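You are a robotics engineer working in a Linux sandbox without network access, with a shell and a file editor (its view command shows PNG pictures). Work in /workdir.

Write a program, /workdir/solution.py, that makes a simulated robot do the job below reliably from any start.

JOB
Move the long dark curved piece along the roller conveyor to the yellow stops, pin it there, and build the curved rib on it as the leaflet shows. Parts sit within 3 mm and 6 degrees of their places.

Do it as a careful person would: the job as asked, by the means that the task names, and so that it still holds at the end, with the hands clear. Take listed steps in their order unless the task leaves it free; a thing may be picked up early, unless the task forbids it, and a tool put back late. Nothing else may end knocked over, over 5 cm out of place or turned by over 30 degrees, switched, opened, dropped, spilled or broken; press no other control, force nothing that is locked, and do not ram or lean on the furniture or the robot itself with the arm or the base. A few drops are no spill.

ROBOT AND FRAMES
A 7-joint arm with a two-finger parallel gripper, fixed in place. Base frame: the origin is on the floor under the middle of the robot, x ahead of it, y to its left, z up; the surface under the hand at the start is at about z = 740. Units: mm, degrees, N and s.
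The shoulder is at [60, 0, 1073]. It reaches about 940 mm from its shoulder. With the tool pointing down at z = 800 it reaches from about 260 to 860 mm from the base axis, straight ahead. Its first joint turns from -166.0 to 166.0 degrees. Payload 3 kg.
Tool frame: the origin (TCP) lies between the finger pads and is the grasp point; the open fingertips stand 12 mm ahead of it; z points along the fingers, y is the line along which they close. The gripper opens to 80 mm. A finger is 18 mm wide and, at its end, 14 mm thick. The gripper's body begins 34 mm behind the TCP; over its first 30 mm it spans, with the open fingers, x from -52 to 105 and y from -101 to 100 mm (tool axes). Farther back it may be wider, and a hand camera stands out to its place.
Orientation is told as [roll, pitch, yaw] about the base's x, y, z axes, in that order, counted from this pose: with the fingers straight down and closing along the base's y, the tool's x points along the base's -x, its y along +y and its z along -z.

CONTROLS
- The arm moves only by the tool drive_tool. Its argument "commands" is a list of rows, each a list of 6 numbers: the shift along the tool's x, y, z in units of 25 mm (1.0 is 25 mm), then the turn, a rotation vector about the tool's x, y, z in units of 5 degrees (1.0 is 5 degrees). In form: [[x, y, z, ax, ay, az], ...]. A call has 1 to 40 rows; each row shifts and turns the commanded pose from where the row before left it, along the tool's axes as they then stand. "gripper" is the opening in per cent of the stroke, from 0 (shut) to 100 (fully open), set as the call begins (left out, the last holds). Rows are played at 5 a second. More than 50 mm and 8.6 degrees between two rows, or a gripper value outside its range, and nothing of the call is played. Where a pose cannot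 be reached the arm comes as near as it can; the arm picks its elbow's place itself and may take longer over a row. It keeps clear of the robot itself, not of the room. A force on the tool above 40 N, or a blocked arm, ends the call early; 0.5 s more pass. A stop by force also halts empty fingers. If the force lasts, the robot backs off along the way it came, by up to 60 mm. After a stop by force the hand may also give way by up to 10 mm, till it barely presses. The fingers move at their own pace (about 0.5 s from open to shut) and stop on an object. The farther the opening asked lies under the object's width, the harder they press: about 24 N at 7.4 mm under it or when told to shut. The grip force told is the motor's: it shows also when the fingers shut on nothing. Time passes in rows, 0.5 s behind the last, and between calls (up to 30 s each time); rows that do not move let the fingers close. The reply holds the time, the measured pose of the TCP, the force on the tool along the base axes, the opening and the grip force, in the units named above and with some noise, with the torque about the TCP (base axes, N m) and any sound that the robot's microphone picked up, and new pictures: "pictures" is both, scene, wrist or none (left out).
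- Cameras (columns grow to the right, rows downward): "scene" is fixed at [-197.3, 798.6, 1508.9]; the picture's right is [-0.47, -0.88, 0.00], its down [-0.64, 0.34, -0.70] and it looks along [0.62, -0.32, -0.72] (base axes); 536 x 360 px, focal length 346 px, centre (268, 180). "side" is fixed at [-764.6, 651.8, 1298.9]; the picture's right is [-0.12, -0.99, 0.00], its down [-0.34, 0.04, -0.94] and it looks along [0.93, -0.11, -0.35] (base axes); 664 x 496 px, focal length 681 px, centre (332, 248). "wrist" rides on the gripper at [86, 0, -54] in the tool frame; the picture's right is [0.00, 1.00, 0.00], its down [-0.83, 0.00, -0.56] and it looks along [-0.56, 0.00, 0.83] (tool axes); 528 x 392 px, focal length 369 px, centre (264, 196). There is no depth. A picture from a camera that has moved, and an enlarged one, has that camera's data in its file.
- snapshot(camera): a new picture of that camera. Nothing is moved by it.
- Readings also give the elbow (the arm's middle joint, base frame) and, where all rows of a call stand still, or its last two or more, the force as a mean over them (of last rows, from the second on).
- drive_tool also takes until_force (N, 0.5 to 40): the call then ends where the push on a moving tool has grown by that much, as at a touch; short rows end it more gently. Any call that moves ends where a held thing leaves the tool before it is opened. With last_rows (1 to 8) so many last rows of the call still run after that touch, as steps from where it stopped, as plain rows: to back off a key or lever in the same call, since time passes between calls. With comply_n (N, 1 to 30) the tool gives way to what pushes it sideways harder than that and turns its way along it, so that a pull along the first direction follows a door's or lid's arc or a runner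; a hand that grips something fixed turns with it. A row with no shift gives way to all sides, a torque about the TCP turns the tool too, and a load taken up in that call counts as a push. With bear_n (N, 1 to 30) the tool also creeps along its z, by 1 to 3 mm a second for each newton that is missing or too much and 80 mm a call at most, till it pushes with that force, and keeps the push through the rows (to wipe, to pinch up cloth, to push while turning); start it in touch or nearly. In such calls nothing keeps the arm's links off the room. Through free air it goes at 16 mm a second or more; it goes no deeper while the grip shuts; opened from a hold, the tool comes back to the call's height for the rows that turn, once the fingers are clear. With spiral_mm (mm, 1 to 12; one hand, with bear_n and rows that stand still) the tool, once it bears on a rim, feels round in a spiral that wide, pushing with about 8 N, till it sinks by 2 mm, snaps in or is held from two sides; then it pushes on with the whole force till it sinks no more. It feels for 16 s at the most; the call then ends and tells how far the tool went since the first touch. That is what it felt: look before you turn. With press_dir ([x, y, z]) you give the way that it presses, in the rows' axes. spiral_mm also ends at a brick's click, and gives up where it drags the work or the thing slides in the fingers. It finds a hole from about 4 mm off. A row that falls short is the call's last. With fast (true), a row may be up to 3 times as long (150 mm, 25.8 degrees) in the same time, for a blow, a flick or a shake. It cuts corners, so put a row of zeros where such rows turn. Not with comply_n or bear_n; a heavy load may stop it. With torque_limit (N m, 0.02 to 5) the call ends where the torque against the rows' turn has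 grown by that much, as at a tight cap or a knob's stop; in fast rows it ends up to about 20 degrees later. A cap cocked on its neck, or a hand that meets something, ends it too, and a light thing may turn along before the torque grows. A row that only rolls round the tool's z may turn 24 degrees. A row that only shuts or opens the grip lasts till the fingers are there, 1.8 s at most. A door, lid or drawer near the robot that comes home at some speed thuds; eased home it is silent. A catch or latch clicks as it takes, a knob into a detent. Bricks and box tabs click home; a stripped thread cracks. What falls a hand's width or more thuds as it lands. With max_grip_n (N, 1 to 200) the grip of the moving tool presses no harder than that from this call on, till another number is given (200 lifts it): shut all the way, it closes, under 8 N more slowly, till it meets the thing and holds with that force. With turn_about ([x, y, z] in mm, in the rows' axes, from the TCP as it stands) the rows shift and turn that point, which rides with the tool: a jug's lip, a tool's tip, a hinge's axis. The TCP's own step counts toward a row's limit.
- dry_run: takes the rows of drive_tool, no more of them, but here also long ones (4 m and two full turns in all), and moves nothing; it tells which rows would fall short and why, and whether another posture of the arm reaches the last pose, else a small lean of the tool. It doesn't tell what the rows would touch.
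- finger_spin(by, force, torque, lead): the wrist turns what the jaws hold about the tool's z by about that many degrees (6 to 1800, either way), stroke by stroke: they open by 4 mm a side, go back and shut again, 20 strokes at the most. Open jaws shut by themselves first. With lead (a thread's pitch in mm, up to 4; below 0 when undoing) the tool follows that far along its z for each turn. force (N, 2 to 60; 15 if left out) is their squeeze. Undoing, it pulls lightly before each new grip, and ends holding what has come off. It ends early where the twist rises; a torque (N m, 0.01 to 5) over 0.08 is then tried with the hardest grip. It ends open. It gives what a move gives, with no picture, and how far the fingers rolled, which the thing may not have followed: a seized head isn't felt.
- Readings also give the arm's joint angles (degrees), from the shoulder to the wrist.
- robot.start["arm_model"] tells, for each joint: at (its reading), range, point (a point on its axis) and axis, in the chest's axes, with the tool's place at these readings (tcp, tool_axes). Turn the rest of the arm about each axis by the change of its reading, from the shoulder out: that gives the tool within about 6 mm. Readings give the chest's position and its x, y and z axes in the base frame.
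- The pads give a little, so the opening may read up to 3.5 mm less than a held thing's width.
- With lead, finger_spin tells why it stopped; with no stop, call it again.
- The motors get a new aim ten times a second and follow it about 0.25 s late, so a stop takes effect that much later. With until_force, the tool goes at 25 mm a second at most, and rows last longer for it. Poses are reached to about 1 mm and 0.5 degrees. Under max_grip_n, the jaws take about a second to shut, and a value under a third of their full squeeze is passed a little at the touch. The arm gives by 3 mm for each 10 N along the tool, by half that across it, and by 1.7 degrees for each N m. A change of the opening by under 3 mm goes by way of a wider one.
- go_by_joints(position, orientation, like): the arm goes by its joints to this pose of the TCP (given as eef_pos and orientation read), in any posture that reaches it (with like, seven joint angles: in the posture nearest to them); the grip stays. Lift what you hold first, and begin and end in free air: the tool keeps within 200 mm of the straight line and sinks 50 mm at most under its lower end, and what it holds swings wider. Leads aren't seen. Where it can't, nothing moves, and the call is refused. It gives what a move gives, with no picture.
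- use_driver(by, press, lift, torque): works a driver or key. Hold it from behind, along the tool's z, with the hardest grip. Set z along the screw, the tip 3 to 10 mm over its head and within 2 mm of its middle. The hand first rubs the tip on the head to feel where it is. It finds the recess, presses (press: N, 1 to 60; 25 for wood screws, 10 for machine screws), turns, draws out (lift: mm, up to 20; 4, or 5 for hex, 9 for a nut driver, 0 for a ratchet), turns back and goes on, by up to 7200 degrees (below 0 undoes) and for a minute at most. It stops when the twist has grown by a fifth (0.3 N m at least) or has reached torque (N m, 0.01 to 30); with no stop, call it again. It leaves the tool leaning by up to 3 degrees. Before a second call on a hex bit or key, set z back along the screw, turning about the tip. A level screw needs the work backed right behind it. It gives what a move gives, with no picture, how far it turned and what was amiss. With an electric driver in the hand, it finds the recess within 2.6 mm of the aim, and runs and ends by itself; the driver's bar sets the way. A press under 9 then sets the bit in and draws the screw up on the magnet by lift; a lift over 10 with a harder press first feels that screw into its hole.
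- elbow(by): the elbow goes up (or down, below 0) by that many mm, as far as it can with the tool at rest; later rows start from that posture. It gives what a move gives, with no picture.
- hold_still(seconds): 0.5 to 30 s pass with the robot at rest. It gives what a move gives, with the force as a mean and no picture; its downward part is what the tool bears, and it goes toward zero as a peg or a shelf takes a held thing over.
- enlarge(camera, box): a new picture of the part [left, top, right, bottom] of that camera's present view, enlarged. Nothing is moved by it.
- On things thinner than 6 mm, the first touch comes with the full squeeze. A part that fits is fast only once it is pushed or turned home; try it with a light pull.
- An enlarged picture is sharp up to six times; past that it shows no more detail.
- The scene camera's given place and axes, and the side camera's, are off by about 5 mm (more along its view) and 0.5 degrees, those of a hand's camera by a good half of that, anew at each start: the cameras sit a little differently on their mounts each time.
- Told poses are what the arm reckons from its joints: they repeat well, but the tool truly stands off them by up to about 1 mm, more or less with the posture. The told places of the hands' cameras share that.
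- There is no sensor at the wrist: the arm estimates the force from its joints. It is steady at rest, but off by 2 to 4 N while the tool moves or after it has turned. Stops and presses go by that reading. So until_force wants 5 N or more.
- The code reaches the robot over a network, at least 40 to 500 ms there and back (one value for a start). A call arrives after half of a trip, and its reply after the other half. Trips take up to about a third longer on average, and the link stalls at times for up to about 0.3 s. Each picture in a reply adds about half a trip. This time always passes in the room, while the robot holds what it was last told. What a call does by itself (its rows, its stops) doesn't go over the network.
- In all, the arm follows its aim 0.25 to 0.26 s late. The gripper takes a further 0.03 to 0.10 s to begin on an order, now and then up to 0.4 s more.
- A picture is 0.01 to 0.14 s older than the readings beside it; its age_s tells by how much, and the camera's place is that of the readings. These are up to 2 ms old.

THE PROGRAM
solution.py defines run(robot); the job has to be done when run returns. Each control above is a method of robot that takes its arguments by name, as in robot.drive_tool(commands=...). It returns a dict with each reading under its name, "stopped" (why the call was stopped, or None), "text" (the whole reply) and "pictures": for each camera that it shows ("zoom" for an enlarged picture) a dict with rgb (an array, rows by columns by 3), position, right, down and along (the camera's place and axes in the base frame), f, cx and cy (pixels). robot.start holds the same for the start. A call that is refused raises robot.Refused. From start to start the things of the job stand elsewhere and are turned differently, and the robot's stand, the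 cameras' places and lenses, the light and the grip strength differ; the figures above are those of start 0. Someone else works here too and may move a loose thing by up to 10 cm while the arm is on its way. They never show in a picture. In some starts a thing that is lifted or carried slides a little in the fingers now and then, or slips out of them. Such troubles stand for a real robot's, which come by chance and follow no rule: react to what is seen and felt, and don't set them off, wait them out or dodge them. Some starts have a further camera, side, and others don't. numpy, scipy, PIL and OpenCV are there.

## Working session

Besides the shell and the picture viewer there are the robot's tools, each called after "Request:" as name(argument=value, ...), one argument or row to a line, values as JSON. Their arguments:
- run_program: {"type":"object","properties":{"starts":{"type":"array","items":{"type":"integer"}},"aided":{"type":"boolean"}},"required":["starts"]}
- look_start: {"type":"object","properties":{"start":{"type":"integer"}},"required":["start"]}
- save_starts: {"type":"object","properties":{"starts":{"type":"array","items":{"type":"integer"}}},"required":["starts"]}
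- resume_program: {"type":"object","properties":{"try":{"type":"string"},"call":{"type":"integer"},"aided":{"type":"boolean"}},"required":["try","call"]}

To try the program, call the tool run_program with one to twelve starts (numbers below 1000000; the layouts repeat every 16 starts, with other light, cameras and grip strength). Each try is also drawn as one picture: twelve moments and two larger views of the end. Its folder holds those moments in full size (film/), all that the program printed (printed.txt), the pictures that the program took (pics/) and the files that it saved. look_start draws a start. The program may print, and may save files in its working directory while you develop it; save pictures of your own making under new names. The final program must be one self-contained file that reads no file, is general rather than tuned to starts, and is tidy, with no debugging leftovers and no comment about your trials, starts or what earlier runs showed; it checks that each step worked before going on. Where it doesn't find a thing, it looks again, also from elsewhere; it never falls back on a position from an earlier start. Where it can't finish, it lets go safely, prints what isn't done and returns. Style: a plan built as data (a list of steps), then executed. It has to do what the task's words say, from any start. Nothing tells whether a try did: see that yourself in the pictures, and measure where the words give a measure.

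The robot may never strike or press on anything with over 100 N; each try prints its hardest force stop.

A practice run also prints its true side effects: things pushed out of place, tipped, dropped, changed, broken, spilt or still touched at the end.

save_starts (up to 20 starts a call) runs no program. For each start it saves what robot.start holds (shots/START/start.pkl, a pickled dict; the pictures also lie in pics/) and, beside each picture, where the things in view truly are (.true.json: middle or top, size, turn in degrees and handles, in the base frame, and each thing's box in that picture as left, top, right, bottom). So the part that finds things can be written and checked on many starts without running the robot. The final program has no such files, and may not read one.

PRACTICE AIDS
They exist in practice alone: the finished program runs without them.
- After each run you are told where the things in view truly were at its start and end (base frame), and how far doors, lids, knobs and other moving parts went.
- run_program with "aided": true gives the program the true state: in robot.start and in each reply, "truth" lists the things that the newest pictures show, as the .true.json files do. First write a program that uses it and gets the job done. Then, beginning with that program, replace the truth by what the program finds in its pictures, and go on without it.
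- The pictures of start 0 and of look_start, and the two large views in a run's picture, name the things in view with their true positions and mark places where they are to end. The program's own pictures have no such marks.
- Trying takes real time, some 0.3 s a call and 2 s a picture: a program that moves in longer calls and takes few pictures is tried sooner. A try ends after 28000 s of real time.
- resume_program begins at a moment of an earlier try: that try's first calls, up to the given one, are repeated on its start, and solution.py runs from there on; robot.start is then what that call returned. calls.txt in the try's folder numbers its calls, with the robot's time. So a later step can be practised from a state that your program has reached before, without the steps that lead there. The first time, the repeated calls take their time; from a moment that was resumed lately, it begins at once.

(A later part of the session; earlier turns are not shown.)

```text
TROUBLES ['lifting eye: the arm did not arrive (stopped in row 15: the held thing left the tool; the commanded pose is now the measured one)'] cpu 137 calls 200 views 58

start 6: the program ran to its end; ended at 300 s after 139 calls; force stops 0; side effects: none; picture: runs/016_start6/film.png
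truly, at the start (base frame, mm): long dark curved piece middle [327.0, 660.0, 792.0], turned -45.0 degrees; short curved strip middle [178.0, 515.0, 750.0], turned -46.0 degrees; web plate middle [333.0, 431.0, 771.0], turned 45.0 degrees; web plate middle [366.0, 398.0, 771.0], turned 45.0 degrees; web plate middle [398.0, 366.0, 771.0], turned 45.0 degrees; web plate middle [431.0, 333.0, 771.0], turned 45.0 degrees; fixing lug middle [491.0, 273.0, 764.0], turned 45.0 degrees; lifting eye middle [523.0, 240.0, 773.0], turned 45.0 degrees; fixing lug middle [556.0, 208.0, 764.0], turned 45.0 degrees; locating pin middle [513.0, 360.0, 764.0], turned 45.0 degrees; locating pin middle [455.0, 220.0, 764.0], turned -13.0 degrees; conveyor roller middle [484.0, 520.0, 776.0], turned to 0.0 degrees (shut 0.0, open 360.0); conveyor roller middle [456.0, 548.0, 776.0], turned to 0.0 degrees (shut 0.0, open 360.0); conveyor roller middle [428.0, 576.0, 776.0], turned to 0.0 degrees (shut 0.0, open 360.0); conveyor roller middle [400.0, 605.0, 776.0], turned to -0.0 degrees (shut 0.0, open 360.0); conveyor roller middle [371.0, 633.0, 776.0], turned to -0.0 degrees (shut 0.0, open 360.0)
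truly, at the end (base frame, mm): long dark curved piece middle [640.0, 364.0, 792.0], turned -45.0 degrees; short curved strip middle [178.0, 515.0, 750.0], turned -46.0 degrees; web plate middle [712.0, 301.0, 816.0], turned 33.0 degrees; web plate middle [673.0, 352.0, 816.0], turned 41.0 degrees; web plate middle [628.0, 397.0, 816.0], turned 49.0 degrees; web plate middle [577.0, 436.0, 816.0], turned 57.0 degrees; fixing lug middle [491.0, 273.0, 764.0], turned 45.0 degrees; lifting eye middle [523.0, 240.0, 773.0], turned 45.0 degrees; fixing lug middle [556.0, 208.0, 764.0], turned 45.0 degrees; locating pin middle [524.0, 465.0, 800.0], turned 50.0 degrees; locating pin middle [741.0, 248.0, 800.0], turned -18.0 degrees; conveyor roller middle [343.0, 661.0, 776.0], turned to 800.7 degrees (shut 0.0, open 360.0); conveyor roller middle [371.0, 633.0, 776.0], turned to 970.7 degrees (shut 0.0, open 360.0); conveyor roller middle [315.0, 689.0, 776.0], turned to 620.6 degrees (shut 0.0, open 360.0); conveyor roller middle [400.0, 605.0, 776.0], turned to 1117.1 degrees (shut 0.0, open 360.0); conveyor roller middle [286.0, 718.0, 776.0], turned to 445.5 degrees (shut 0.0, open 360.0)
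truly, parts that move: conveyor roller turns from 0 (shut) to 360 (open) degrees: 0 at the start, 0 to 1146.7 on the way, 1146.7 at the end; conveyor roller turns from 0 (shut) to 360 (open) degrees: 0 at the start, -0.4 to 1052.9 on the way, 1052.9 at the end; conveyor roller turns from 0 (shut) to 360 (open) degrees: 0 at the start, 0 to 1171.3 on the way, 1171.3 at the end; conveyor roller turns from 0 (shut) to 360 (open) degrees: -0 at the start, -0.7 to 1117.1 on the way, 1117.1 at the end; conveyor roller turns from 0 (shut) to 360 (open) degrees: -0 at the start, -1.7 to 970.7 on the way, 970.7 at the end; conveyor roller turns from 0 (shut) to 360 (open) degrees: 0 at the start, 0 to 0 on the way, 0 at the end; conveyor roller turns from 0 (shut) to 360 (open) degrees: -0 at the start, -1.6 to 800.7 on the way, 800.7 at the end; conveyor roller turns from 0 (shut) to 360 (open) degrees: -0.4 at the start, -0.4 to 620.6 on the way, 620.6 at the end
 gripped where it is
  c137 t280 [-400.47 -258.43   99.28] lean 4.8 yaw 0.3 st 364 w 19.5 f [ 1.3 -2.3 -0.5]  
strip: the short curved strip cannot be gripped where it is
== strip (call 137, cpu 65)
!! trouble: the short curved strip cannot be gripped where it is
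  c138 t290 [-400.47 -258.43   99.28] lean 4.8 yaw 0.3 st 364 w 19.5 f [ 0.  -1.5  0.5]  
strip: the short curved strip cannot be gripped where it is
== strip (call 138, cpu 74)
!! trouble: the short curved strip cannot be gripped where it is
  c139 t300 [-400.47 -258.43   99.28] lean 4.8 yaw 0.3 st 364 w 19.5 f [ 0.  -2.4 -0.1]  
strip: the short curved strip cannot be gripped where it is
Not done: strip
                                                                                                                                                                                                                                                                                                                                                                                                                                                                                                                                                                                                                                                                                                                                                                                                                                                                                                                                                                                                                                                                                                                                                                                                                                                                                                                                                                                                                                                                                                                                                                                                                                                                .
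TROUBLES ['strip: the short curved strip cannot be gripped where it is', 'strip: the short curved strip cannot be gripped where it is', 'strip: the short curved strip cannot be gripped where it is'] cpu 83 calls 140 views 44

start 7: the program ran to its end; ended at 391 s after 192 calls; force stops 0; side effects: none; picture: runs/016_start7/film.png
truly, at the start (base frame, mm): long dark curved piece middle [257.0, 730.0, 792.0], turned -45.0 degrees; short curved strip middle [94.0, 604.0, 753.0], turned -37.0 degrees; web plate middle [262.0, 501.0, 771.0], turned 45.0 degrees; web plate middle [295.0, 469.0, 771.0], turned 45.0 degrees; web plate middle [327.0, 436.0, 771.0], turned 45.0 degrees; web plate middle [360.0, 404.0, 771.0], turned 45.0 degrees; fixing lug middle [420.0, 344.0, 764.0], turned 45.0 degrees; lifting eye middle [453.0, 311.0, 773.0], turned 45.0 degrees; fixing lug middle [485.0, 279.0, 764.0], turned 45.0 degrees; locating pin middle [668.0, 164.0, 764.0], turned 81.0 degrees; locating pin middle [409.0, 275.0, 764.0], turned 149.0 degrees; conveyor roller middle [414.0, 590.0, 776.0], turned to 0.0 degrees (shut 0.0, open 360.0); conveyor roller middle [385.0, 619.0, 776.0], turned to 0.0 degrees (shut 0.0, open 360.0); conveyor roller middle [357.0, 647.0, 776.0], turned to 0.0 degrees (shut 0.0, open 360.0); conveyor roller middle [329.0, 675.0, 776.0], turned to -0.0 degrees (shut 0.0, open 360.0); conveyor roller middle [301.0, 704.0, 776.0], turned to -0.0 degrees (shut 0.0, open 360.0)
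truly, at the end (base frame, mm): long dark curved piece middle [570.0, 434.0, 792.0], turned -45.0 degrees; short curved strip middle [577.0, 441.0, 840.0], turned -45.0 degrees; web plate middle [642.0, 372.0, 816.0], turned 33.0 degrees; web plate middle [603.0, 423.0, 816.0], turned 41.0 degrees; web plate middle [558.0, 468.0, 816.0], turned 49.0 degrees; web plate middle [507.0, 506.0, 816.0], turned 57.0 degrees; fixing lug middle [534.0, 488.0, 857.0], turned -37.0 degrees; lifting eye middle [582.0, 446.0, 866.0], turned -45.0 degrees; fixing lug middle [624.0, 398.0, 857.0], turned -53.0 degrees; locating pin middle [670.0, 319.0, 800.0], turned 90.0 degrees; locating pin middle [454.0, 535.0, 800.0], turned 168.0 degrees; conveyor roller middle [414.0, 590.0, 776.0], turned to 1467.6 degrees (shut 0.0, open 360.0); conveyor roller middle [385.0, 619.0, 776.0], turned to 772.1 degrees (shut 0.0, open 360.0); conveyor roller middle [357.0, 647.0, 776.0], turned to 740.9 degrees (shut 0.0, open 360.0); curved rib leaflet middle [577.0, 772.0, 873.0], turned -48.0 degrees; conveyor roller middle [329.0, 675.0, 776.0], turned to 765.2 degrees (shut 0.0, open 360.0)
truly, parts that move: conveyor roller turns from 0 (shut) to 360 (open) degrees: 0 at the start, 0 to 1467.6 on the way, 1467.6 at the end; conveyor roller turns from 0 (shut) to 360 (open) degrees: 0 at the start, 0 to 772.1 on the way, 772.1 at the end; conveyor roller turns from 0 (shut) to 360 (open) degrees: 0 at the start, 0 to 740.9 on the way, 740.9 at the end; conveyor roller turns from 0 (shut) to 360 (open) degrees: -0 at the start, -0.5 to 765.2 on the way, 765.2 at the end; conveyor roller turns from 0 (shut) to 360 (open) degrees: -0 at the start, -1.4 to 784.9 on the way, 784.9 at the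 end; conveyor roller turns from 0 (shut) to 360 (open) degrees: 0 at the start, 0 to 0 on the way, 0 at the end; conveyor roller turns from 0 (shut) to 360 (open) degrees: -0 at the start, -1.4 to 744.7 on the way, 744.7 at the end; conveyor roller turns from 0 (shut) to 360 (open) degrees: -0.4 at the start, -0.4 to 615.2 on the way, 615.2 at the end
 w 33.6 f [ 1.1  2.7 -0.2]  
   fit#62 EYE_SHAPE v[51] sup 0.91 at [ 1.95 28.81 77.89  0.44 -0.43  0.31] moved [-0.62 -0.47 -0.61  0.01 -0.43 -0.08]
   fit#63 STRIP_SHAPE v[51] sup 0.93 at [ 1.08 27.86 48.05 -0.   -0.    0.01] moved [0.08 0.11 0.11 0.   0.   0.01]
  c188 t385 [ 0.34 27.26 95.46] lean 0.1 yaw 4.6 st 599 w 33.6 f [ 1.5  1.8 -1.6]  
  c189 t387 [ 0.34 28.1  83.76] lean 0.1 yaw 4.6 st 599 w 33.6 f [-0.8 -0.1  1.1] stopped in row 6: the force on the tool changed by 
  c190 t389 [ 0.34 28.1  83.76] lean 0.1 yaw 4.6 st 599 w 47.6 f [-0.7  0.1  0.4]  
  c191 t390 [  0.83  27.47 133.36] lean 0.1 yaw 4.6 st 601 w 47.6 f [0.  1.1 0.7]  
  c192 t391 [  0.83  27.47 133.16] lean 0.1 yaw 4.6 st 601 w 47.6 f [-0.3  1.1  0.5]  
   fit#64 EYE_SHAPE v[52] sup 0.90 at [ 0.87 28.54 55.49  0.38 -0.03  0.14] moved [-0.21  0.69 -0.56  0.38 -0.03  0.13]
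                                                                                                                                                                                                                                                                                                                                                                                                                                                                                                                                                                                                                                                                                                                                                                                                                                                                                                                                                                                                                                                                                                                                                                                                                                                                                                                                                                                                                                                                                                                                                                                                                                                                .
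TROUBLES None cpu 60 calls 193 views 53

start 9: the program ran to its end; ended at 234 s after 94 calls; force stops 0; side effects: rib pin1 is still touched; picture: runs/016_start9/film.png
truly, at the start (base frame, mm): long dark curved piece middle [433.0, 695.0, 792.0], turned -45.0 degrees; short curved strip middle [311.0, 634.0, 756.0], turned -39.0 degrees; web plate middle [439.0, 466.0, 771.0], turned 45.0 degrees; web plate middle [472.0, 433.0, 771.0], turned 45.0 degrees; web plate middle [504.0, 401.0, 771.0], turned 45.0 degrees; web plate middle [537.0, 368.0, 771.0], turned 45.0 degrees; fixing lug middle [597.0, 308.0, 764.0], turned 45.0 degrees; lifting eye middle [629.0, 276.0, 773.0], turned 45.0 degrees; fixing lug middle [662.0, 243.0, 764.0], turned 45.0 degrees; locating pin middle [586.0, 447.0, 768.0], turned -127.0 degrees; locating pin middle [701.0, 92.0, 764.0], turned -97.0 degrees
truly, at the end (base frame, mm): long dark curved piece middle [746.0, 399.0, 792.0], turned -45.0 degrees; short curved strip middle [311.0, 634.0, 756.0], turned -39.0 degrees; web plate middle [439.0, 466.0, 771.0], turned 45.0 degrees; web plate middle [472.0, 433.0, 771.0], turned 45.0 degrees; web plate middle [504.0, 401.0, 771.0], turned 45.0 degrees; web plate middle [537.0, 368.0, 771.0], turned 45.0 degrees; fixing lug middle [597.0, 308.0, 764.0], turned 45.0 degrees; lifting eye middle [629.0, 276.0, 773.0], turned 45.0 degrees; fixing lug middle [662.0, 243.0, 764.0], turned 45.0 degrees; locating pin middle [846.0, 285.0, 832.0], turned 154.0 degrees; locating pin middle [631.0, 500.0, 800.0], turned -62.0 degrees; conveyor roller middle [591.0, 555.0, 776.0], turned to 1563.8 degrees (shut 0.0, open 360.0); conveyor roller middle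 [562.0, 583.0, 776.0], turned to 694.9 degrees (shut 0.0, open 360.0); curved rib leaflet middle [853.0, 709.0, 873.0], turned -46.0 degrees
truly, parts that move: conveyor roller turns from 0 (shut) to 360 (open) degrees: 0 at the start, 0 to 1563.8 on the way, 1563.8 at the end; conveyor roller turns from 0 (shut) to 360 (open) degrees: 0 at the start, -1.4 to 694.9 on the way, 694.9 at the end; conveyor roller turns from 0 (shut) to 360 (open) degrees: 0 at the start, -0.7 to 683.3 on the way, 683.3 at the end; conveyor roller turns from 0 (shut) to 360 (open) degrees: 0 at the start, 0 to 0 on the way, 0 at the end; conveyor roller turns from 0 (shut) to 360 (open) degrees: -0 at the start, -0.7 to 647.4 on the way, 647.4 at the end; conveyor roller turns from 0 (shut) to 360 (open) degrees: -0 at the start, -0.7 to 642.1 on the way, 642.1 at the end; conveyor roller turns from 0 (shut) to 360 (open) degrees: -0 at the start, -0.3 to -0 on the way, -0.3 at the end; conveyor roller turns from 0 (shut) to 360 (open) degrees: -0.4 at the start, -0.4 to -0.4 on the way, -0.4 at the end
4  0.7]  
  c90 t225 [-146.68  -75.34    0.02] lean 45.9 yaw 184.5 st 516 w 18.0 f [ 0.2 -0.2  0.6]  
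  c91 t226 [-146.47  -75.98   14.32] lean 45.9 yaw 184.5 st 510 w 18.0 f [ 0.2 -0.5 -1. ]  
  c92 t232 [145.79  -0.72  64.62] lean 45.7 yaw 125.4 st 681 w 18.0 f [-0.9 -0.7 -1.5]  
  c93 t232 [145.65  -0.72  64.62] lean 45.7 yaw 125.4 st 681 w 18.0 f [-1.2 -0.9 -1.4]  
   fit#31 PIN_SHAPE v[33] sup 0.91 at [153.57  -0.43  40.91  -0.41   0.48 -34.66] moved [ 0.2   0.89  1.48  0.03 -0.28  0.13]
   fit#32 LONG_SHAPE v[33] sup 0.64 at [ 0.02 25.44  0.09 -0.   -0.    0.07] moved [ 0.35 -0.55 -0.01  0.    0.    0.  ]
!! trouble: the long curved piece is not where it was
  c94 t234 [145.65  -0.72  64.62] lean 45.7 yaw 125.4 st 681 w 18.0 f [-1.1 -0.7 -1.3]  
pin 2: the long curved piece is not where it was
                                                                                                                                                                                                                                                                                                                                                                                                                                                                                                                                                                                                                                                                                                                                                                                                                                                                                                                                                                                                                                                                                                                                                                                                                                                                                                                                                                                                                                                                                                                                                                                                                                                                .
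TROUBLES ['pin 2: the long curved piece is not where it was'] cpu 63 calls 95 views 35

start 10: the program ran to its end; ended at 416 s after 169 calls; force stops 0; side effects: rib lug1 on the floor; picture: runs/016_start10/film.png
truly, at the start (base frame, mm): long dark curved piece middle [363.0, 766.0, 792.0], turned -45.0 degrees; short curved strip middle [206.0, 706.0, 756.0], turned -54.0 degrees; web plate middle [369.0, 537.0, 771.0], turned 45.0 degrees; web plate middle [401.0, 504.0, 771.0], turned 45.0 degrees; web plate middle [434.0, 472.0, 771.0], turned 45.0 degrees; web plate middle [466.0, 439.0, 771.0], turned 45.0 degrees; fixing lug middle [526.0, 379.0, 764.0], turned 45.0 degrees; lifting eye middle [559.0, 346.0, 773.0], turned 45.0 degrees; fixing lug middle [591.0, 314.0, 764.0], turned 45.0 degrees; locating pin middle [515.0, 297.0, 764.0], turned -111.0 degrees; locating pin middle [696.0, 155.0, 764.0], turned -85.0 degrees
truly, at the end (base frame, mm): long dark curved piece middle [675.0, 471.0, 792.0], turned -45.0 degrees; short curved strip middle [681.0, 477.0, 840.0], turned -45.0 degrees; web plate middle [747.0, 408.0, 816.0], turned 33.0 degrees; web plate middle [708.0, 459.0, 816.0], turned 41.0 degrees; web plate middle [663.0, 504.0, 816.0], turned 49.0 degrees; web plate middle [612.0, 542.0, 816.0], turned 57.0 degrees; fixing lug middle [776.0, 619.0, 39.0], turned -128.0 degrees; lifting eye middle [559.0, 346.0, 773.0], turned 45.0 degrees; fixing lug middle [591.0, 314.0, 764.0], turned 45.0 degrees; locating pin middle [560.0, 571.0, 800.0], turned -91.0 degrees; locating pin middle [776.0, 355.0, 800.0], turned -75.0 degrees; conveyor roller middle [520.0, 626.0, 776.0], turned to 643.5 degrees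 (shut 0.0, open 360.0); conveyor roller middle [492.0, 654.0, 776.0], turned to 774.0 degrees (shut 0.0, open 360.0); conveyor roller middle [463.0, 682.0, 776.0], turned to 1018.3 degrees (shut 0.0, open 360.0); conveyor roller middle [435.0, 711.0, 776.0], turned to 1019.7 degrees (shut 0.0, open 360.0); conveyor roller middle [407.0, 739.0, 776.0], turned to 943.6 degrees (shut 0.0, open 360.0)
truly, parts that move: conveyor roller turns from 0 (shut) to 360 (open) degrees: 0 at the start, 0 to 643.5 on the way, 643.5 at the end; conveyor roller turns from 0 (shut) to 360 (open) degrees: 0 at the start, -1.1 to 774 on the way, 774 at the end; conveyor roller turns from 0 (shut) to 360 (open) degrees: 0 at the start, -0.7 to 1018.3 on the way, 1018.3 at the end; conveyor roller turns from 0 (shut) to 360 (open) degrees: 0 at the start, 0 to 0 on the way, 0 at the end; conveyor roller turns from 0 (shut) to 360 (open) degrees: -0 at the start, -0.3 to 1019.7 on the way, 1019.7 at the end; conveyor roller turns from 0 (shut) to 360 (open) degrees: -0 at the start, -0.4 to 943.6 on the way, 943.6 at the end; conveyor roller turns from 0 (shut) to 360 (open) degrees: -0 at the start, -0 to 798.2 on the way, 798.2 at the end; conveyor roller turns from 0 (shut) to 360 (open) degrees: -0.4 at the start, -0.4 to 624.5 on the way, 624.5 at the end
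5.6 st 522 w 47.8 f [ 0.2 -1.7 -0.5]  
  c166 t411 [ -40.95 -159.12  -22.57] lean 0.1 yaw 95.6 st 522 w 33.4 f [ 0.5 -0.7 -0.7]  
  c167 t412 [ -40.81 -159.41   -7.97] lean 0.1 yaw 95.8 st 519 w 33.4 f [ 2.2  0.3 -2.1]  
  c168 t415 [ -46.59 -116.13   61.73] lean 0.4 yaw 76.0 st 556 w 0.0 f [ 0.9 -1.7  2.1] stopped in row 7: the held thing left the tool; th heard: thud
!! trouble: the arm did not arrive (stopped in row 7: the held thing left the tool; the commanded pose is now the measured one)
  c169 t416 [ -46.16 -116.41   61.83] lean 0.4 yaw 76.1 st 556 w 0.0 f [ 0.1 -1.1  1.4]  heard: thud, thud, thud
lug 1: the arm did not arrive (stopped in row 7: the held thing left the tool; the commanded pose is now the measured one)
                                                                                                                                                                                                                                                                                                                                                                                                                                                                                                                                                                                                                                                                                                                                                                                                                                                                                                                                                                                                                                                                                                                                                                                                                                                                                                                                                                                                                                                                                                                                                                                                                                                                .
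TROUBLES ['lug 1: the arm did not arrive (stopped in row 7: the held thing left the tool; the commanded pose is now the measured one)'] cpu 94 calls 170 views 51

start 11: the program ran to its end; ended at 380 s after 198 calls; force stops 0; side effects: none; picture: runs/016_start11/film.png
truly, at the start (base frame, mm): long dark curved piece middle [292.0, 695.0, 792.0], turned -45.0 degrees; short curved strip middle [139.0, 552.0, 751.0], turned -57.0 degrees; web plate middle [298.0, 466.0, 771.0], turned 45.0 degrees; web plate middle [330.0, 433.0, 771.0], turned 45.0 degrees; web plate middle [363.0, 401.0, 771.0], turned 45.0 degrees; web plate middle [395.0, 368.0, 771.0], turned 45.0 degrees; fixing lug middle [455.0, 308.0, 764.0], turned 45.0 degrees; lifting eye middle [488.0, 276.0, 773.0], turned 45.0 degrees; fixing lug middle [520.0, 243.0, 764.0], turned 45.0 degrees; locating pin middle [400.0, 297.0, 764.0], turned -136.0 degrees; locating pin middle [589.0, 241.0, 764.0], turned 177.0 degrees; conveyor roller middle [449.0, 555.0, 776.0], turned to 0.0 degrees (shut 0.0, open 360.0); conveyor roller middle [421.0, 583.0, 776.0], turned to 0.0 degrees (shut 0.0, open 360.0); conveyor roller middle [392.0, 612.0, 776.0], turned to 0.0 degrees (shut 0.0, open 360.0); conveyor roller middle [364.0, 640.0, 776.0], turned to -0.0 degrees (shut 0.0, open 360.0); conveyor roller middle [336.0, 668.0, 776.0], turned to -0.0 degrees (shut 0.0, open 360.0)
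truly, at the end (base frame, mm): long dark curved piece middle [605.0, 400.0, 792.0], turned -45.0 degrees; short curved strip middle [612.0, 406.0, 840.0], turned -45.0 degrees; web plate middle [677.0, 337.0, 816.0], turned 33.0 degrees; web plate middle [639.0, 388.0, 816.0], turned 41.0 degrees; web plate middle [593.0, 433.0, 816.0], turned 49.0 degrees; web plate middle [542.0, 471.0, 816.0], turned 57.0 degrees; fixing lug middle [569.0, 453.0, 857.0], turned -37.0 degrees; lifting eye middle [617.0, 411.0, 866.0], turned -45.0 degrees; fixing lug middle [659.0, 363.0, 857.0], turned -53.0 degrees; locating pin middle [489.0, 500.0, 800.0], turned -131.0 degrees; locating pin middle [705.0, 284.0, 800.0], turned 171.0 degrees; conveyor roller middle [449.0, 555.0, 776.0], turned to 1182.8 degrees (shut 0.0, open 360.0); conveyor roller middle [421.0, 583.0, 776.0], turned to 462.8 degrees (shut 0.0, open 360.0); conveyor roller middle [392.0, 612.0, 776.0], turned to 563.8 degrees (shut 0.0, open 360.0); curved rib leaflet middle [606.0, 750.0, 873.0], turned -47.0 degrees; conveyor roller middle [364.0, 640.0, 776.0], turned to 681.4 degrees (shut 0.0, open 360.0)
truly, parts that move: conveyor roller turns from 0 (shut) to 360 (open) degrees: 0 at the start, 0 to 1182.8 on the way, 1182.8 at the end; conveyor roller turns from 0 (shut) to 360 (open) degrees: 0 at the start, 0 to 462.8 on the way, 462.8 at the end; conveyor roller turns from 0 (shut) to 360 (open) degrees: 0 at the start, 0 to 563.8 on the way, 563.8 at the end; conveyor roller turns from 0 (shut) to 360 (open) degrees: -0 at the start, -0 to 681.4 on the way, 681.4 at the end; conveyor roller turns from 0 (shut) to 360 (open) degrees: -0 at the start, -0 to 690.9 on the way, 690.9 at the end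; conveyor roller turns from 0 (shut) to 360 (open) degrees: 0 at the start, 0 to 1182.8 on the way, 1182.8 at the end; conveyor roller turns from 0 (shut) to 360 (open) degrees: -0 at the start, -1.6 to 701.3 on the way, 701.3 at the end; conveyor roller turns from 0 (shut) to 360 (open) degrees: -0.4 at the start, -0.4 to 537 on the way, 537 at the end
 [-0.3 -1.6  0.2]  
   fit#69 EYE_SHAPE v[54] sup 0.87 at [ 0.53 29.58 77.39  0.03 -0.12  0.72] moved [-0.57 -0.09 -0.23  0.05 -0.24 -0.08]
   fit#70 STRIP_SHAPE v[54] sup 0.90 at [ 0.4  27.94 48.27 -0.   -0.    0.21] moved [-0.01  0.07 -0.16  0.    0.    0.04]
  c194 t374 [ 0.66 27.64 94.98] lean 0.4 yaw 8.6 st 606 w 33.6 f [-0.1 -0.6  1.8]  
  c195 t376 [ 0.66 27.64 83.48] lean 0.4 yaw 8.6 st 606 w 33.6 f [-0.4  0.3  0.8] stopped in row 6: the force on the tool changed by 
  c196 t377 [ 0.66 27.64 83.38] lean 0.4 yaw 8.6 st 606 w 47.7 f [ 0.5  0.7 -0.4]  
  c197 t379 [  0.73  27.14 133.48] lean 0.4 yaw 8.6 st 608 w 47.7 f [-0.4  1.  -2.7]  
  c198 t379 [  0.59  27.14 133.18] lean 0.4 yaw 8.6 st 608 w 47.7 f [-0.4  1.1 -2.5]  
   fit#71 EYE_SHAPE v[55] sup 0.80 at [ 0.7  28.67 55.94  0.61 -0.    0.15] moved [ 0.31  0.72 -0.33  0.61 -0.   -0.06]
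                                                                                                                                                                                                                                                                                                                                                                                                                                                                                                                                                                                                                                                                                                                                                                                                                                                                                                                                                                                                                                                                                                                                                                                                                                                                                                                                                                                                                                                                                                                                                                                                                                                                .
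TROUBLES None cpu 69 calls 199 views 56

start 12: the program ran to its end; ended at 857 s after 262 calls; force stops 0; side effects: rib lug2 is still touched; picture: runs/016_start12/film.png
truly, at the start (base frame, mm): long dark curved piece middle [363.0, 695.0, 792.0], turned -45.0 degrees; short curved strip middle [205.0, 580.0, 754.0], turned -46.0 degrees; web plate middle [368.0, 466.0, 771.0], turned 45.0 degrees; web plate middle [401.0, 433.0, 771.0], turned 45.0 degrees; web plate middle [433.0, 401.0, 771.0], turned 45.0 degrees; web plate middle [466.0, 368.0, 771.0], turned 45.0 degrees; fixing lug middle [526.0, 308.0, 764.0], turned 45.0 degrees; lifting eye middle [559.0, 276.0, 773.0], turned 45.0 degrees; fixing lug middle [591.0, 243.0, 764.0], turned 45.0 degrees; locating pin middle [606.0, 162.0, 764.0], turned -100.0 degrees; locating pin middle [664.0, 255.0, 764.0], turned -141.0 degrees
truly, at the end (base frame, mm): long dark curved piece middle [676.0, 399.0, 792.0], turned -45.0 degrees; short curved strip middle [683.0, 406.0, 840.0], turned -45.0 degrees; web plate middle [747.0, 336.0, 816.0], turned 33.0 degrees; web plate middle [709.0, 387.0, 816.0], turned 41.0 degrees; web plate middle [664.0, 433.0, 816.0], turned 49.0 degrees; web plate middle [613.0, 471.0, 816.0], turned 57.0 degrees; fixing lug middle [640.0, 453.0, 857.0], turned -37.0 degrees; lifting eye middle [684.0, 408.0, 873.0], turned -46.0 degrees; fixing lug middle [729.0, 363.0, 857.0], turned 126.0 degrees; locating pin middle [560.0, 500.0, 800.0], turned -65.0 degrees; locating pin middle [776.0, 284.0, 800.0], turned -146.0 degrees; conveyor roller middle [520.0, 555.0, 776.0], turned to 1391.6 degrees (shut 0.0, open 360.0); curved rib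 leaflet middle [772.0, 673.0, 873.0], turned -44.0 degrees; conveyor roller middle [491.0, 583.0, 776.0], turned to 699.5 degrees (shut 0.0, open 360.0); conveyor roller middle [463.0, 612.0, 776.0], turned to 729.5 degrees (shut 0.0, open 360.0); conveyor roller middle [435.0, 640.0, 776.0], turned to 761.6 degrees (shut 0.0, open 360.0)
truly, parts that move: conveyor roller turns from 0 (shut) to 360 (open) degrees: 0 at the start, 0 to 1391.6 on the way, 1391.6 at the end; conveyor roller turns from 0 (shut) to 360 (open) degrees: 0 at the start, -0.3 to 699.5 on the way, 699.5 at the end; conveyor roller turns from 0 (shut) to 360 (open) degrees: 0 at the start, 0 to 729.5 on the way, 729.5 at the end; conveyor roller turns from 0 (shut) to 360 (open) degrees: 0 at the start, 0 to 1391.6 on the way, 1391.6 at the end; conveyor roller turns from 0 (shut) to 360 (open) degrees: -0 at the start, -0 to 761.6 on the way, 761.6 at the end; conveyor roller turns from 0 (shut) to 360 (open) degrees: -0 at the start, -1.5 to 784.6 on the way, 784.6 at the end; conveyor roller turns from 0 (shut) to 360 (open) degrees: -0 at the start, -1.4 to 754.7 on the way, 754.7 at the end; conveyor roller turns from 0 (shut) to 360 (open) degrees: -0.4 at the start, -0.4 to 604.4 on the way, 604.4 at the end
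 105.9 st 489 w 47.4 f [2.1 0.1 0.2]  
  c258 t849 [   4.76 -158.87  -10.02] lean 0.2 yaw 105.9 st 489 w 33.6 f [ 1.8 -0.2  0.4]  
  c259 t851 [   5.12 -158.37    5.28] lean 0.2 yaw 106.0 st 487 w 33.3 f [ 1.1 -0.8  0.9]  
  c260 t855 [  0.99  27.32 104.58] lean 0.1 yaw 11.8 st 662 w 33.3 f [-0.8 -1.  -0.3]  
  c261 t856 [  1.27  27.17 104.78] lean 0.1 yaw 11.8 st 662 w 33.3 f [-0.1 -2.  -0.4]  
   fit#119 EYE_SHAPE v[89] sup 0.24 at [ 1.39 27.51 76.99  0.2  -0.05  0.01] moved [ 0.   -0.39  0.45  0.05  0.07  0.  ]
!! trouble: the lifting eye is not seen in the hand
  c262 t857 [  1.27  27.17 104.78] lean 0.1 yaw 11.8 st 662 w 33.3 f [-0.5 -1.4 -0.5]  
lifting eye: the lifting eye is not seen in the hand
                                                                                                                                                                                                                                                                                                                                                                                                                                                                                                                                                                                                                                                                                                                                                                                                                                                                                                                                                                                                                                                                                                                                                                                                                                                                                                                                                                                                                                                                                                                                                                                                                                                                .
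TROUBLES ['strip: no short curved strip is to be seen', 'strip: no short curved strip is to be seen', 'lifting eye: the lifting eye is not seen in the hand'] cpu 422 calls 263 views 91

start 13: the program ran to its end; ended at 244 s after 65 calls; force stops 0; side effects: none; picture: runs/016_start13/film.png
truly, at the start (base frame, mm): long dark curved piece middle [398.0, 660.0, 792.0], turned -45.0 degrees; short curved strip middle [247.0, 609.0, 756.0], turned -55.0 degrees; web plate middle [404.0, 431.0, 771.0], turned 45.0 degrees; web plate middle [436.0, 398.0, 771.0], turned 45.0 degrees; web plate middle [469.0, 365.0, 771.0], turned 45.0 degrees; web plate middle [501.0, 333.0, 771.0], turned 45.0 degrees; fixing lug middle [562.0, 273.0, 764.0], turned 45.0 degrees; lifting eye middle [594.0, 240.0, 773.0], turned 45.0 degrees; fixing lug middle [627.0, 208.0, 764.0], turned 45.0 degrees; locating pin middle [758.0, 146.0, 749.0], turned -45.0 degrees; locating pin middle [490.0, 264.0, 764.0], turned 161.0 degrees; conveyor roller middle [357.0, 718.0, 776.0], turned to -0.0 degrees (shut 0.0, open 360.0); conveyor roller middle [329.0, 746.0, 776.0], turned to -0.0 degrees (shut 0.0, open 360.0); conveyor roller middle [386.0, 689.0, 776.0], turned to -0.4 degrees (shut 0.0, open 360.0); conveyor roller middle [301.0, 774.0, 776.0], turned to -0.0 degrees (shut 0.0, open 360.0); conveyor roller middle [414.0, 661.0, 776.0], turned to -0.0 degrees (shut 0.0, open 360.0)
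truly, at the end (base frame, mm): long dark curved piece middle [711.0, 365.0, 792.0], turned -45.0 degrees; short curved strip middle [247.0, 609.0, 756.0], turned -55.0 degrees; web plate middle [404.0, 431.0, 771.0], turned 45.0 degrees; web plate middle [436.0, 398.0, 771.0], turned 45.0 degrees; web plate middle [469.0, 365.0, 771.0], turned 45.0 degrees; web plate middle [501.0, 333.0, 771.0], turned 45.0 degrees; fixing lug middle [562.0, 273.0, 764.0], turned 45.0 degrees; lifting eye middle [594.0, 240.0, 773.0], turned 45.0 degrees; fixing lug middle [627.0, 208.0, 764.0], turned 45.0 degrees; locating pin middle [758.0, 146.0, 749.0], turned -45.0 degrees; locating pin middle [595.0, 465.0, 800.0], turned -178.0 degrees; conveyor roller middle [555.0, 520.0, 776.0], turned to 1577.5 degrees (shut 0.0, open 360.0); conveyor roller middle [527.0, 548.0, 776.0], turned to 314.3 degrees (shut 0.0, open 360.0); conveyor roller middle [499.0, 576.0, 776.0], turned to 37.6 degrees (shut 0.0, open 360.0); conveyor roller middle [470.0, 604.0, 776.0], turned to 73.1 degrees (shut 0.0, open 360.0); conveyor roller middle [442.0, 633.0, 776.0], turned to 168.1 degrees (shut 0.0, open 360.0)
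truly, parts that move: conveyor roller turns from 0 (shut) to 360 (open) degrees: -0 at the start, -0 to -0 on the way, -0 at the end; conveyor roller turns from 0 (shut) to 360 (open) degrees: -0 at the start, -0 to -0 on the way, -0 at the end; conveyor roller turns from 0 (shut) to 360 (open) degrees: -0.4 at the start, -0.4 to -0.4 on the way, -0.4 at the end; conveyor roller turns from 0 (shut) to 360 (open) degrees: -0 at the start, -0 to -0 on the way, -0 at the end; conveyor roller turns from 0 (shut) to 360 (open) degrees: -0 at the start, -0 to 0.1 on the way, 0.1 at the end; conveyor roller turns from 0 (shut) to 360 (open) degrees: 0 at the start, 0 to 1577.5 on the way, 1577.5 at the end; conveyor roller turns from 0 (shut) to 360 (open) degrees: 0 at the start, 0 to 314.3 on the way, 314.3 at the end; conveyor roller turns from 0 (shut) to 360 (open) degrees: 0 at the start, 0 to 37.6 on the way, 37.6 at the end
2, cpu 42)
!! trouble: the locating pin cannot be gripped where it is
  c63 t183 [-153.54    1.45   74.03] lean 0.2 yaw 23.9 st 622 w 32.4 f [ 0.1 -2.4 -1.8]  
pin 2: the locating pin cannot be gripped where it is
== pin 2 (call 63, cpu 82)
!! trouble: the locating pin cannot be gripped where it is
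  c64 t214 [-153.54    1.45   74.03] lean 0.2 yaw 23.9 st 622 w 32.4 f [ 1.  -0.8 -0.3]  
pin 2: the locating pin cannot be gripped where it is
== pin 2 (call 64, cpu 124)
!! trouble: the locating pin cannot be gripped where it is
  c65 t244 [-153.54    1.45   74.03] lean 0.2 yaw 23.9 st 622 w 32.4 f [-0.1 -2.  -0.7]  
pin 2: the locating pin cannot be gripped where it is
Not done: pin 2
                                                                                                                                                                                                                                                                                                                                                                                                                                                                                                                                                                                                                                                                                                                                                                                                                                                                                                                                                                                                                                                                                                                                                                                                                                                                                                                                                                                                                                                                                                                                                                                                                                                                .
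TROUBLES ['pin 2: the locating pin cannot be gripped where it is', 'pin 2: the locating pin cannot be gripped where it is', 'pin 2: the locating pin cannot be gripped where it is'] cpu 163 calls 66 views 27

start 14: the program ran to its end; ended at 302 s after 146 calls; force stops 0; side effects: none; picture: runs/016_start14/film.png
truly, at the start (base frame, mm): long dark curved piece middle [327.0, 660.0, 792.0], turned -45.0 degrees; short curved strip middle [176.0, 560.0, 756.0], turned -41.0 degrees; web plate middle [333.0, 431.0, 771.0], turned 45.0 degrees; web plate middle [366.0, 398.0, 771.0], turned 45.0 degrees; web plate middle [398.0, 365.0, 771.0], turned 45.0 degrees; web plate middle [431.0, 333.0, 771.0], turned 45.0 degrees; fixing lug middle [491.0, 273.0, 764.0], turned 45.0 degrees; lifting eye middle [523.0, 240.0, 773.0], turned 45.0 degrees; fixing lug middle [556.0, 208.0, 764.0], turned 45.0 degrees; locating pin middle [397.0, 280.0, 764.0], turned 131.0 degrees; locating pin middle [663.0, 74.0, 764.0], turned 131.0 degrees; conveyor roller middle [371.0, 633.0, 776.0], turned to -0.0 degrees (shut 0.0, open 360.0); conveyor roller middle [343.0, 661.0, 776.0], turned to -0.0 degrees (shut 0.0, open 360.0); conveyor roller middle [400.0, 604.0, 776.0], turned to -0.0 degrees (shut 0.0, open 360.0); conveyor roller middle [315.0, 689.0, 776.0], turned to -0.4 degrees (shut 0.0, open 360.0); conveyor roller middle [428.0, 576.0, 776.0], turned to 0.0 degrees (shut 0.0, open 360.0)
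truly, at the end (base frame, mm): long dark curved piece middle [641.0, 364.0, 792.0], turned -45.0 degrees; short curved strip middle [342.0, 479.0, 752.0], turned -52.0 degrees; web plate middle [712.0, 301.0, 816.0], turned 33.0 degrees; web plate middle [674.0, 352.0, 816.0], turned 40.0 degrees; web plate middle [629.0, 397.0, 816.0], turned 49.0 degrees; web plate middle [578.0, 436.0, 816.0], turned 57.0 degrees; fixing lug middle [491.0, 273.0, 764.0], turned 45.0 degrees; lifting eye middle [523.0, 240.0, 773.0], turned 45.0 degrees; fixing lug middle [556.0, 208.0, 764.0], turned 45.0 degrees; locating pin middle [741.0, 248.0, 800.0], turned 110.0 degrees; locating pin middle [525.0, 465.0, 800.0], turned 122.0 degrees; conveyor roller middle [484.0, 520.0, 776.0], turned to 1472.1 degrees (shut 0.0, open 360.0); conveyor roller middle [456.0, 548.0, 776.0], turned to 787.8 degrees (shut 0.0, open 360.0); conveyor roller middle [428.0, 576.0, 776.0], turned to 717.7 degrees (shut 0.0, open 360.0); conveyor roller middle [400.0, 604.0, 776.0], turned to 775.8 degrees (shut 0.0, open 360.0); conveyor roller middle [371.0, 633.0, 776.0], turned to 782.0 degrees (shut 0.0, open 360.0)
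truly, parts that move: conveyor roller turns from 0 (shut) to 360 (open) degrees: -0 at the start, -0 to 782 on the way, 782 at the end; conveyor roller turns from 0 (shut) to 360 (open) degrees: -0 at the start, -0.5 to 743 on the way, 743 at the end; conveyor roller turns from 0 (shut) to 360 (open) degrees: -0 at the start, -0 to 775.8 on the way, 775.8 at the end; conveyor roller turns from 0 (shut) to 360 (open) degrees: -0.4 at the start, -0.4 to 611.1 on the way, 611.1 at the end; conveyor roller turns from 0 (shut) to 360 (open) degrees: 0 at the start, 0 to 717.7 on the way, 717.7 at the end; conveyor roller turns from 0 (shut) to 360 (open) degrees: 0 at the start, 0 to 1472.1 on the way, 1472.1 at the end; conveyor roller turns from 0 (shut) to 360 (open) degrees: 0 at the start, 0 to 787.8 on the way, 787.8 at the end; conveyor roller turns from 0 (shut) to 360 (open) degrees: 0 at the start, 0 to 0 on the way, 0 at the end
89 -171.27  -28.38] lean 0.1 yaw 61.5 st 502 w 47.7 f [ 1.6 -0.3  0.7]  
  c143 t297 [-466.96 -171.19  -28.28] lean 0.2 yaw 61.4 st 501 w 33.9 f [1.4 0.2 0.7]  
  c144 t298 [-466.46 -170.98  -13.98] lean 0.1 yaw 61.6 st 499 w 33.9 f [ 0.7  0.2 -5.4]  
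  c145 t302 [-130.06  -64.1    51.92] lean 0.3 yaw 93.2 st 505 w 0.0 f [ 1.7 -0.2 -1.2] stopped in row 11: the held thing left the tool; t 
!! trouble: the arm did not arrive (stopped in row 11: the held thing left the tool; the commanded pose is now the measured one)
  c146 t302 [-133.45  -64.38   51.82] lean 0.3 yaw 93.1 st 505 w 0.0 f [ 1.2  1.5 -1.6]  
strip: the arm did not arrive (stopped in row 11: the held thing left the tool; the commanded pose is now the measured one)
                                                                                                                                                                                                                                                                                                                                                                                                                                                                                                                                                                                                                                                                                                                                                                                                                                                                                                                                                                                                                                                                                                                                                                                                                                                                                                                                                                                                                                                                                                                                                                                                                                                                .
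TROUBLES ['strip: the arm did not arrive (stopped in row 11: the held thing left the tool; the commanded pose is now the measured one)'] cpu 60 calls 147 views 43

start 15: the program ran to its end; ended at 374 s after 192 calls; force stops 0; side effects: none; picture: runs/016_start15/film.png
truly, at the start (base frame, mm): long dark curved piece middle [292.0, 695.0, 792.0], turned -45.0 degrees; short curved strip middle [115.0, 567.0, 744.0], turned -38.0 degrees; web plate middle [298.0, 466.0, 771.0], turned 45.0 degrees; web plate middle [330.0, 433.0, 771.0], turned 45.0 degrees; web plate middle [363.0, 401.0, 771.0], turned 45.0 degrees; web plate middle [395.0, 368.0, 771.0], turned 45.0 degrees; fixing lug middle [455.0, 308.0, 764.0], turned 45.0 degrees; lifting eye middle [488.0, 276.0, 773.0], turned 45.0 degrees; fixing lug middle [520.0, 243.0, 764.0], turned 45.0 degrees; locating pin middle [654.0, 44.0, 764.0], turned -142.0 degrees; locating pin middle [564.0, 275.0, 764.0], turned 101.0 degrees; conveyor roller middle [449.0, 555.0, 776.0], turned to 0.0 degrees (shut 0.0, open 360.0)
truly, at the end (base frame, mm): long dark curved piece middle [605.0, 399.0, 792.0], turned -45.0 degrees; short curved strip middle [612.0, 406.0, 840.0], turned -45.0 degrees; web plate middle [677.0, 336.0, 816.0], turned 33.0 degrees; web plate middle [639.0, 388.0, 816.0], turned 41.0 degrees; web plate middle [594.0, 433.0, 816.0], turned 49.0 degrees; web plate middle [542.0, 471.0, 816.0], turned 57.0 degrees; fixing lug middle [570.0, 453.0, 857.0], turned -37.0 degrees; lifting eye middle [618.0, 411.0, 866.0], turned -45.0 degrees; fixing lug middle [659.0, 363.0, 857.0], turned -53.0 degrees; locating pin middle [705.0, 284.0, 800.0], turned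 -131.0 degrees; locating pin middle [489.0, 500.0, 800.0], turned 121.0 degrees; conveyor roller middle [449.0, 555.0, 776.0], turned to 1380.4 degrees (shut 0.0, open 360.0); curved rib leaflet middle [663.0, 694.0, 873.0], turned -46.0 degrees; conveyor roller middle [421.0, 583.0, 776.0], turned to 545.2 degrees (shut 0.0, open 360.0); conveyor roller middle [393.0, 612.0, 776.0], turned to 591.7 degrees (shut 0.0, open 360.0); conveyor roller middle [364.0, 640.0, 776.0], turned to 648.4 degrees (shut 0.0, open 360.0)
truly, parts that move: conveyor roller turns from 0 (shut) to 360 (open) degrees: 0 at the start, 0 to 0 on the way, 0 at the end; conveyor roller turns from 0 (shut) to 360 (open) degrees: 0 at the start, 0 to 1380.4 on the way, 1380.4 at the end; conveyor roller turns from 0 (shut) to 360 (open) degrees: 0 at the start, 0 to 545.2 on the way, 545.2 at the end; conveyor roller turns from 0 (shut) to 360 (open) degrees: 0 at the start, 0 to 591.7 on the way, 591.7 at the end; conveyor roller turns from 0 (shut) to 360 (open) degrees: -0 at the start, -0 to 648.4 on the way, 648.4 at the end; conveyor roller turns from 0 (shut) to 360 (open) degrees: -0 at the start, -0.8 to 656.5 on the way, 656.5 at the end; conveyor roller turns from 0 (shut) to 360 (open) degrees: -0 at the start, -0.9 to 606.8 on the way, 606.8 at the end; conveyor roller turns from 0 (shut) to 360 (open) degrees: -0.4 at the start, -0.4 to 441.9 on the way, 441.9 at the end
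33.8 f [0.5 2.4 1.2]  
   fit#61 EYE_SHAPE v[51] sup 0.97 at [-0.2  28.9  78.36  0.22 -0.03 -0.09] moved [-0.31  0.35 -0.38  0.02  0.09 -0.02]
   fit#62 STRIP_SHAPE v[51] sup 0.89 at [ 0.66 28.35 48.09 -0.   -0.   -0.  ] moved [ 0.19  0.29 -0.29  0.    0.    0.04]
  c188 t368 [ 1.21 28.33 95.49] lean 0.1 yaw 8.5 st 605 w 33.8 f [1.1 3.  0.5]  
  c189 t370 [ 1.21 28.61 83.79] lean 0.1 yaw 8.5 st 605 w 33.8 f [-1.2 -0.1  0.3] stopped in row 7: the force on the tool changed by 
  c190 t372 [ 1.21 28.61 83.79] lean 0.1 yaw 8.5 st 605 w 47.6 f [-0.7  0.  -0.5]  
  c191 t373 [  1.49  28.47 132.99] lean 0.1 yaw 8.6 st 607 w 47.6 f [ 0.  -0.3  0.1]  
  c192 t374 [  1.42  28.54 132.89] lean 0.1 yaw 8.6 st 608 w 47.6 f [-0.1 -0.2  0.1]  
   fit#63 EYE_SHAPE v[52] sup 0.94 at [ 1.2  28.98 55.57  0.16 -0.11 -0.19] moved [ 0.53  0.64 -0.52  0.16 -0.11 -0.19]
                                                                                                                                                                                                                                                                                                                                                                                                                                                                                                                                                                                                                                                                                                                                                                                                                                                                                                                                                                                                                                                                                                                                                                                                                                                                                                                                                                                                                                                                                                                                                                                                      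                                                          .
TROUBLES None cpu 69 calls 193 views 53
```

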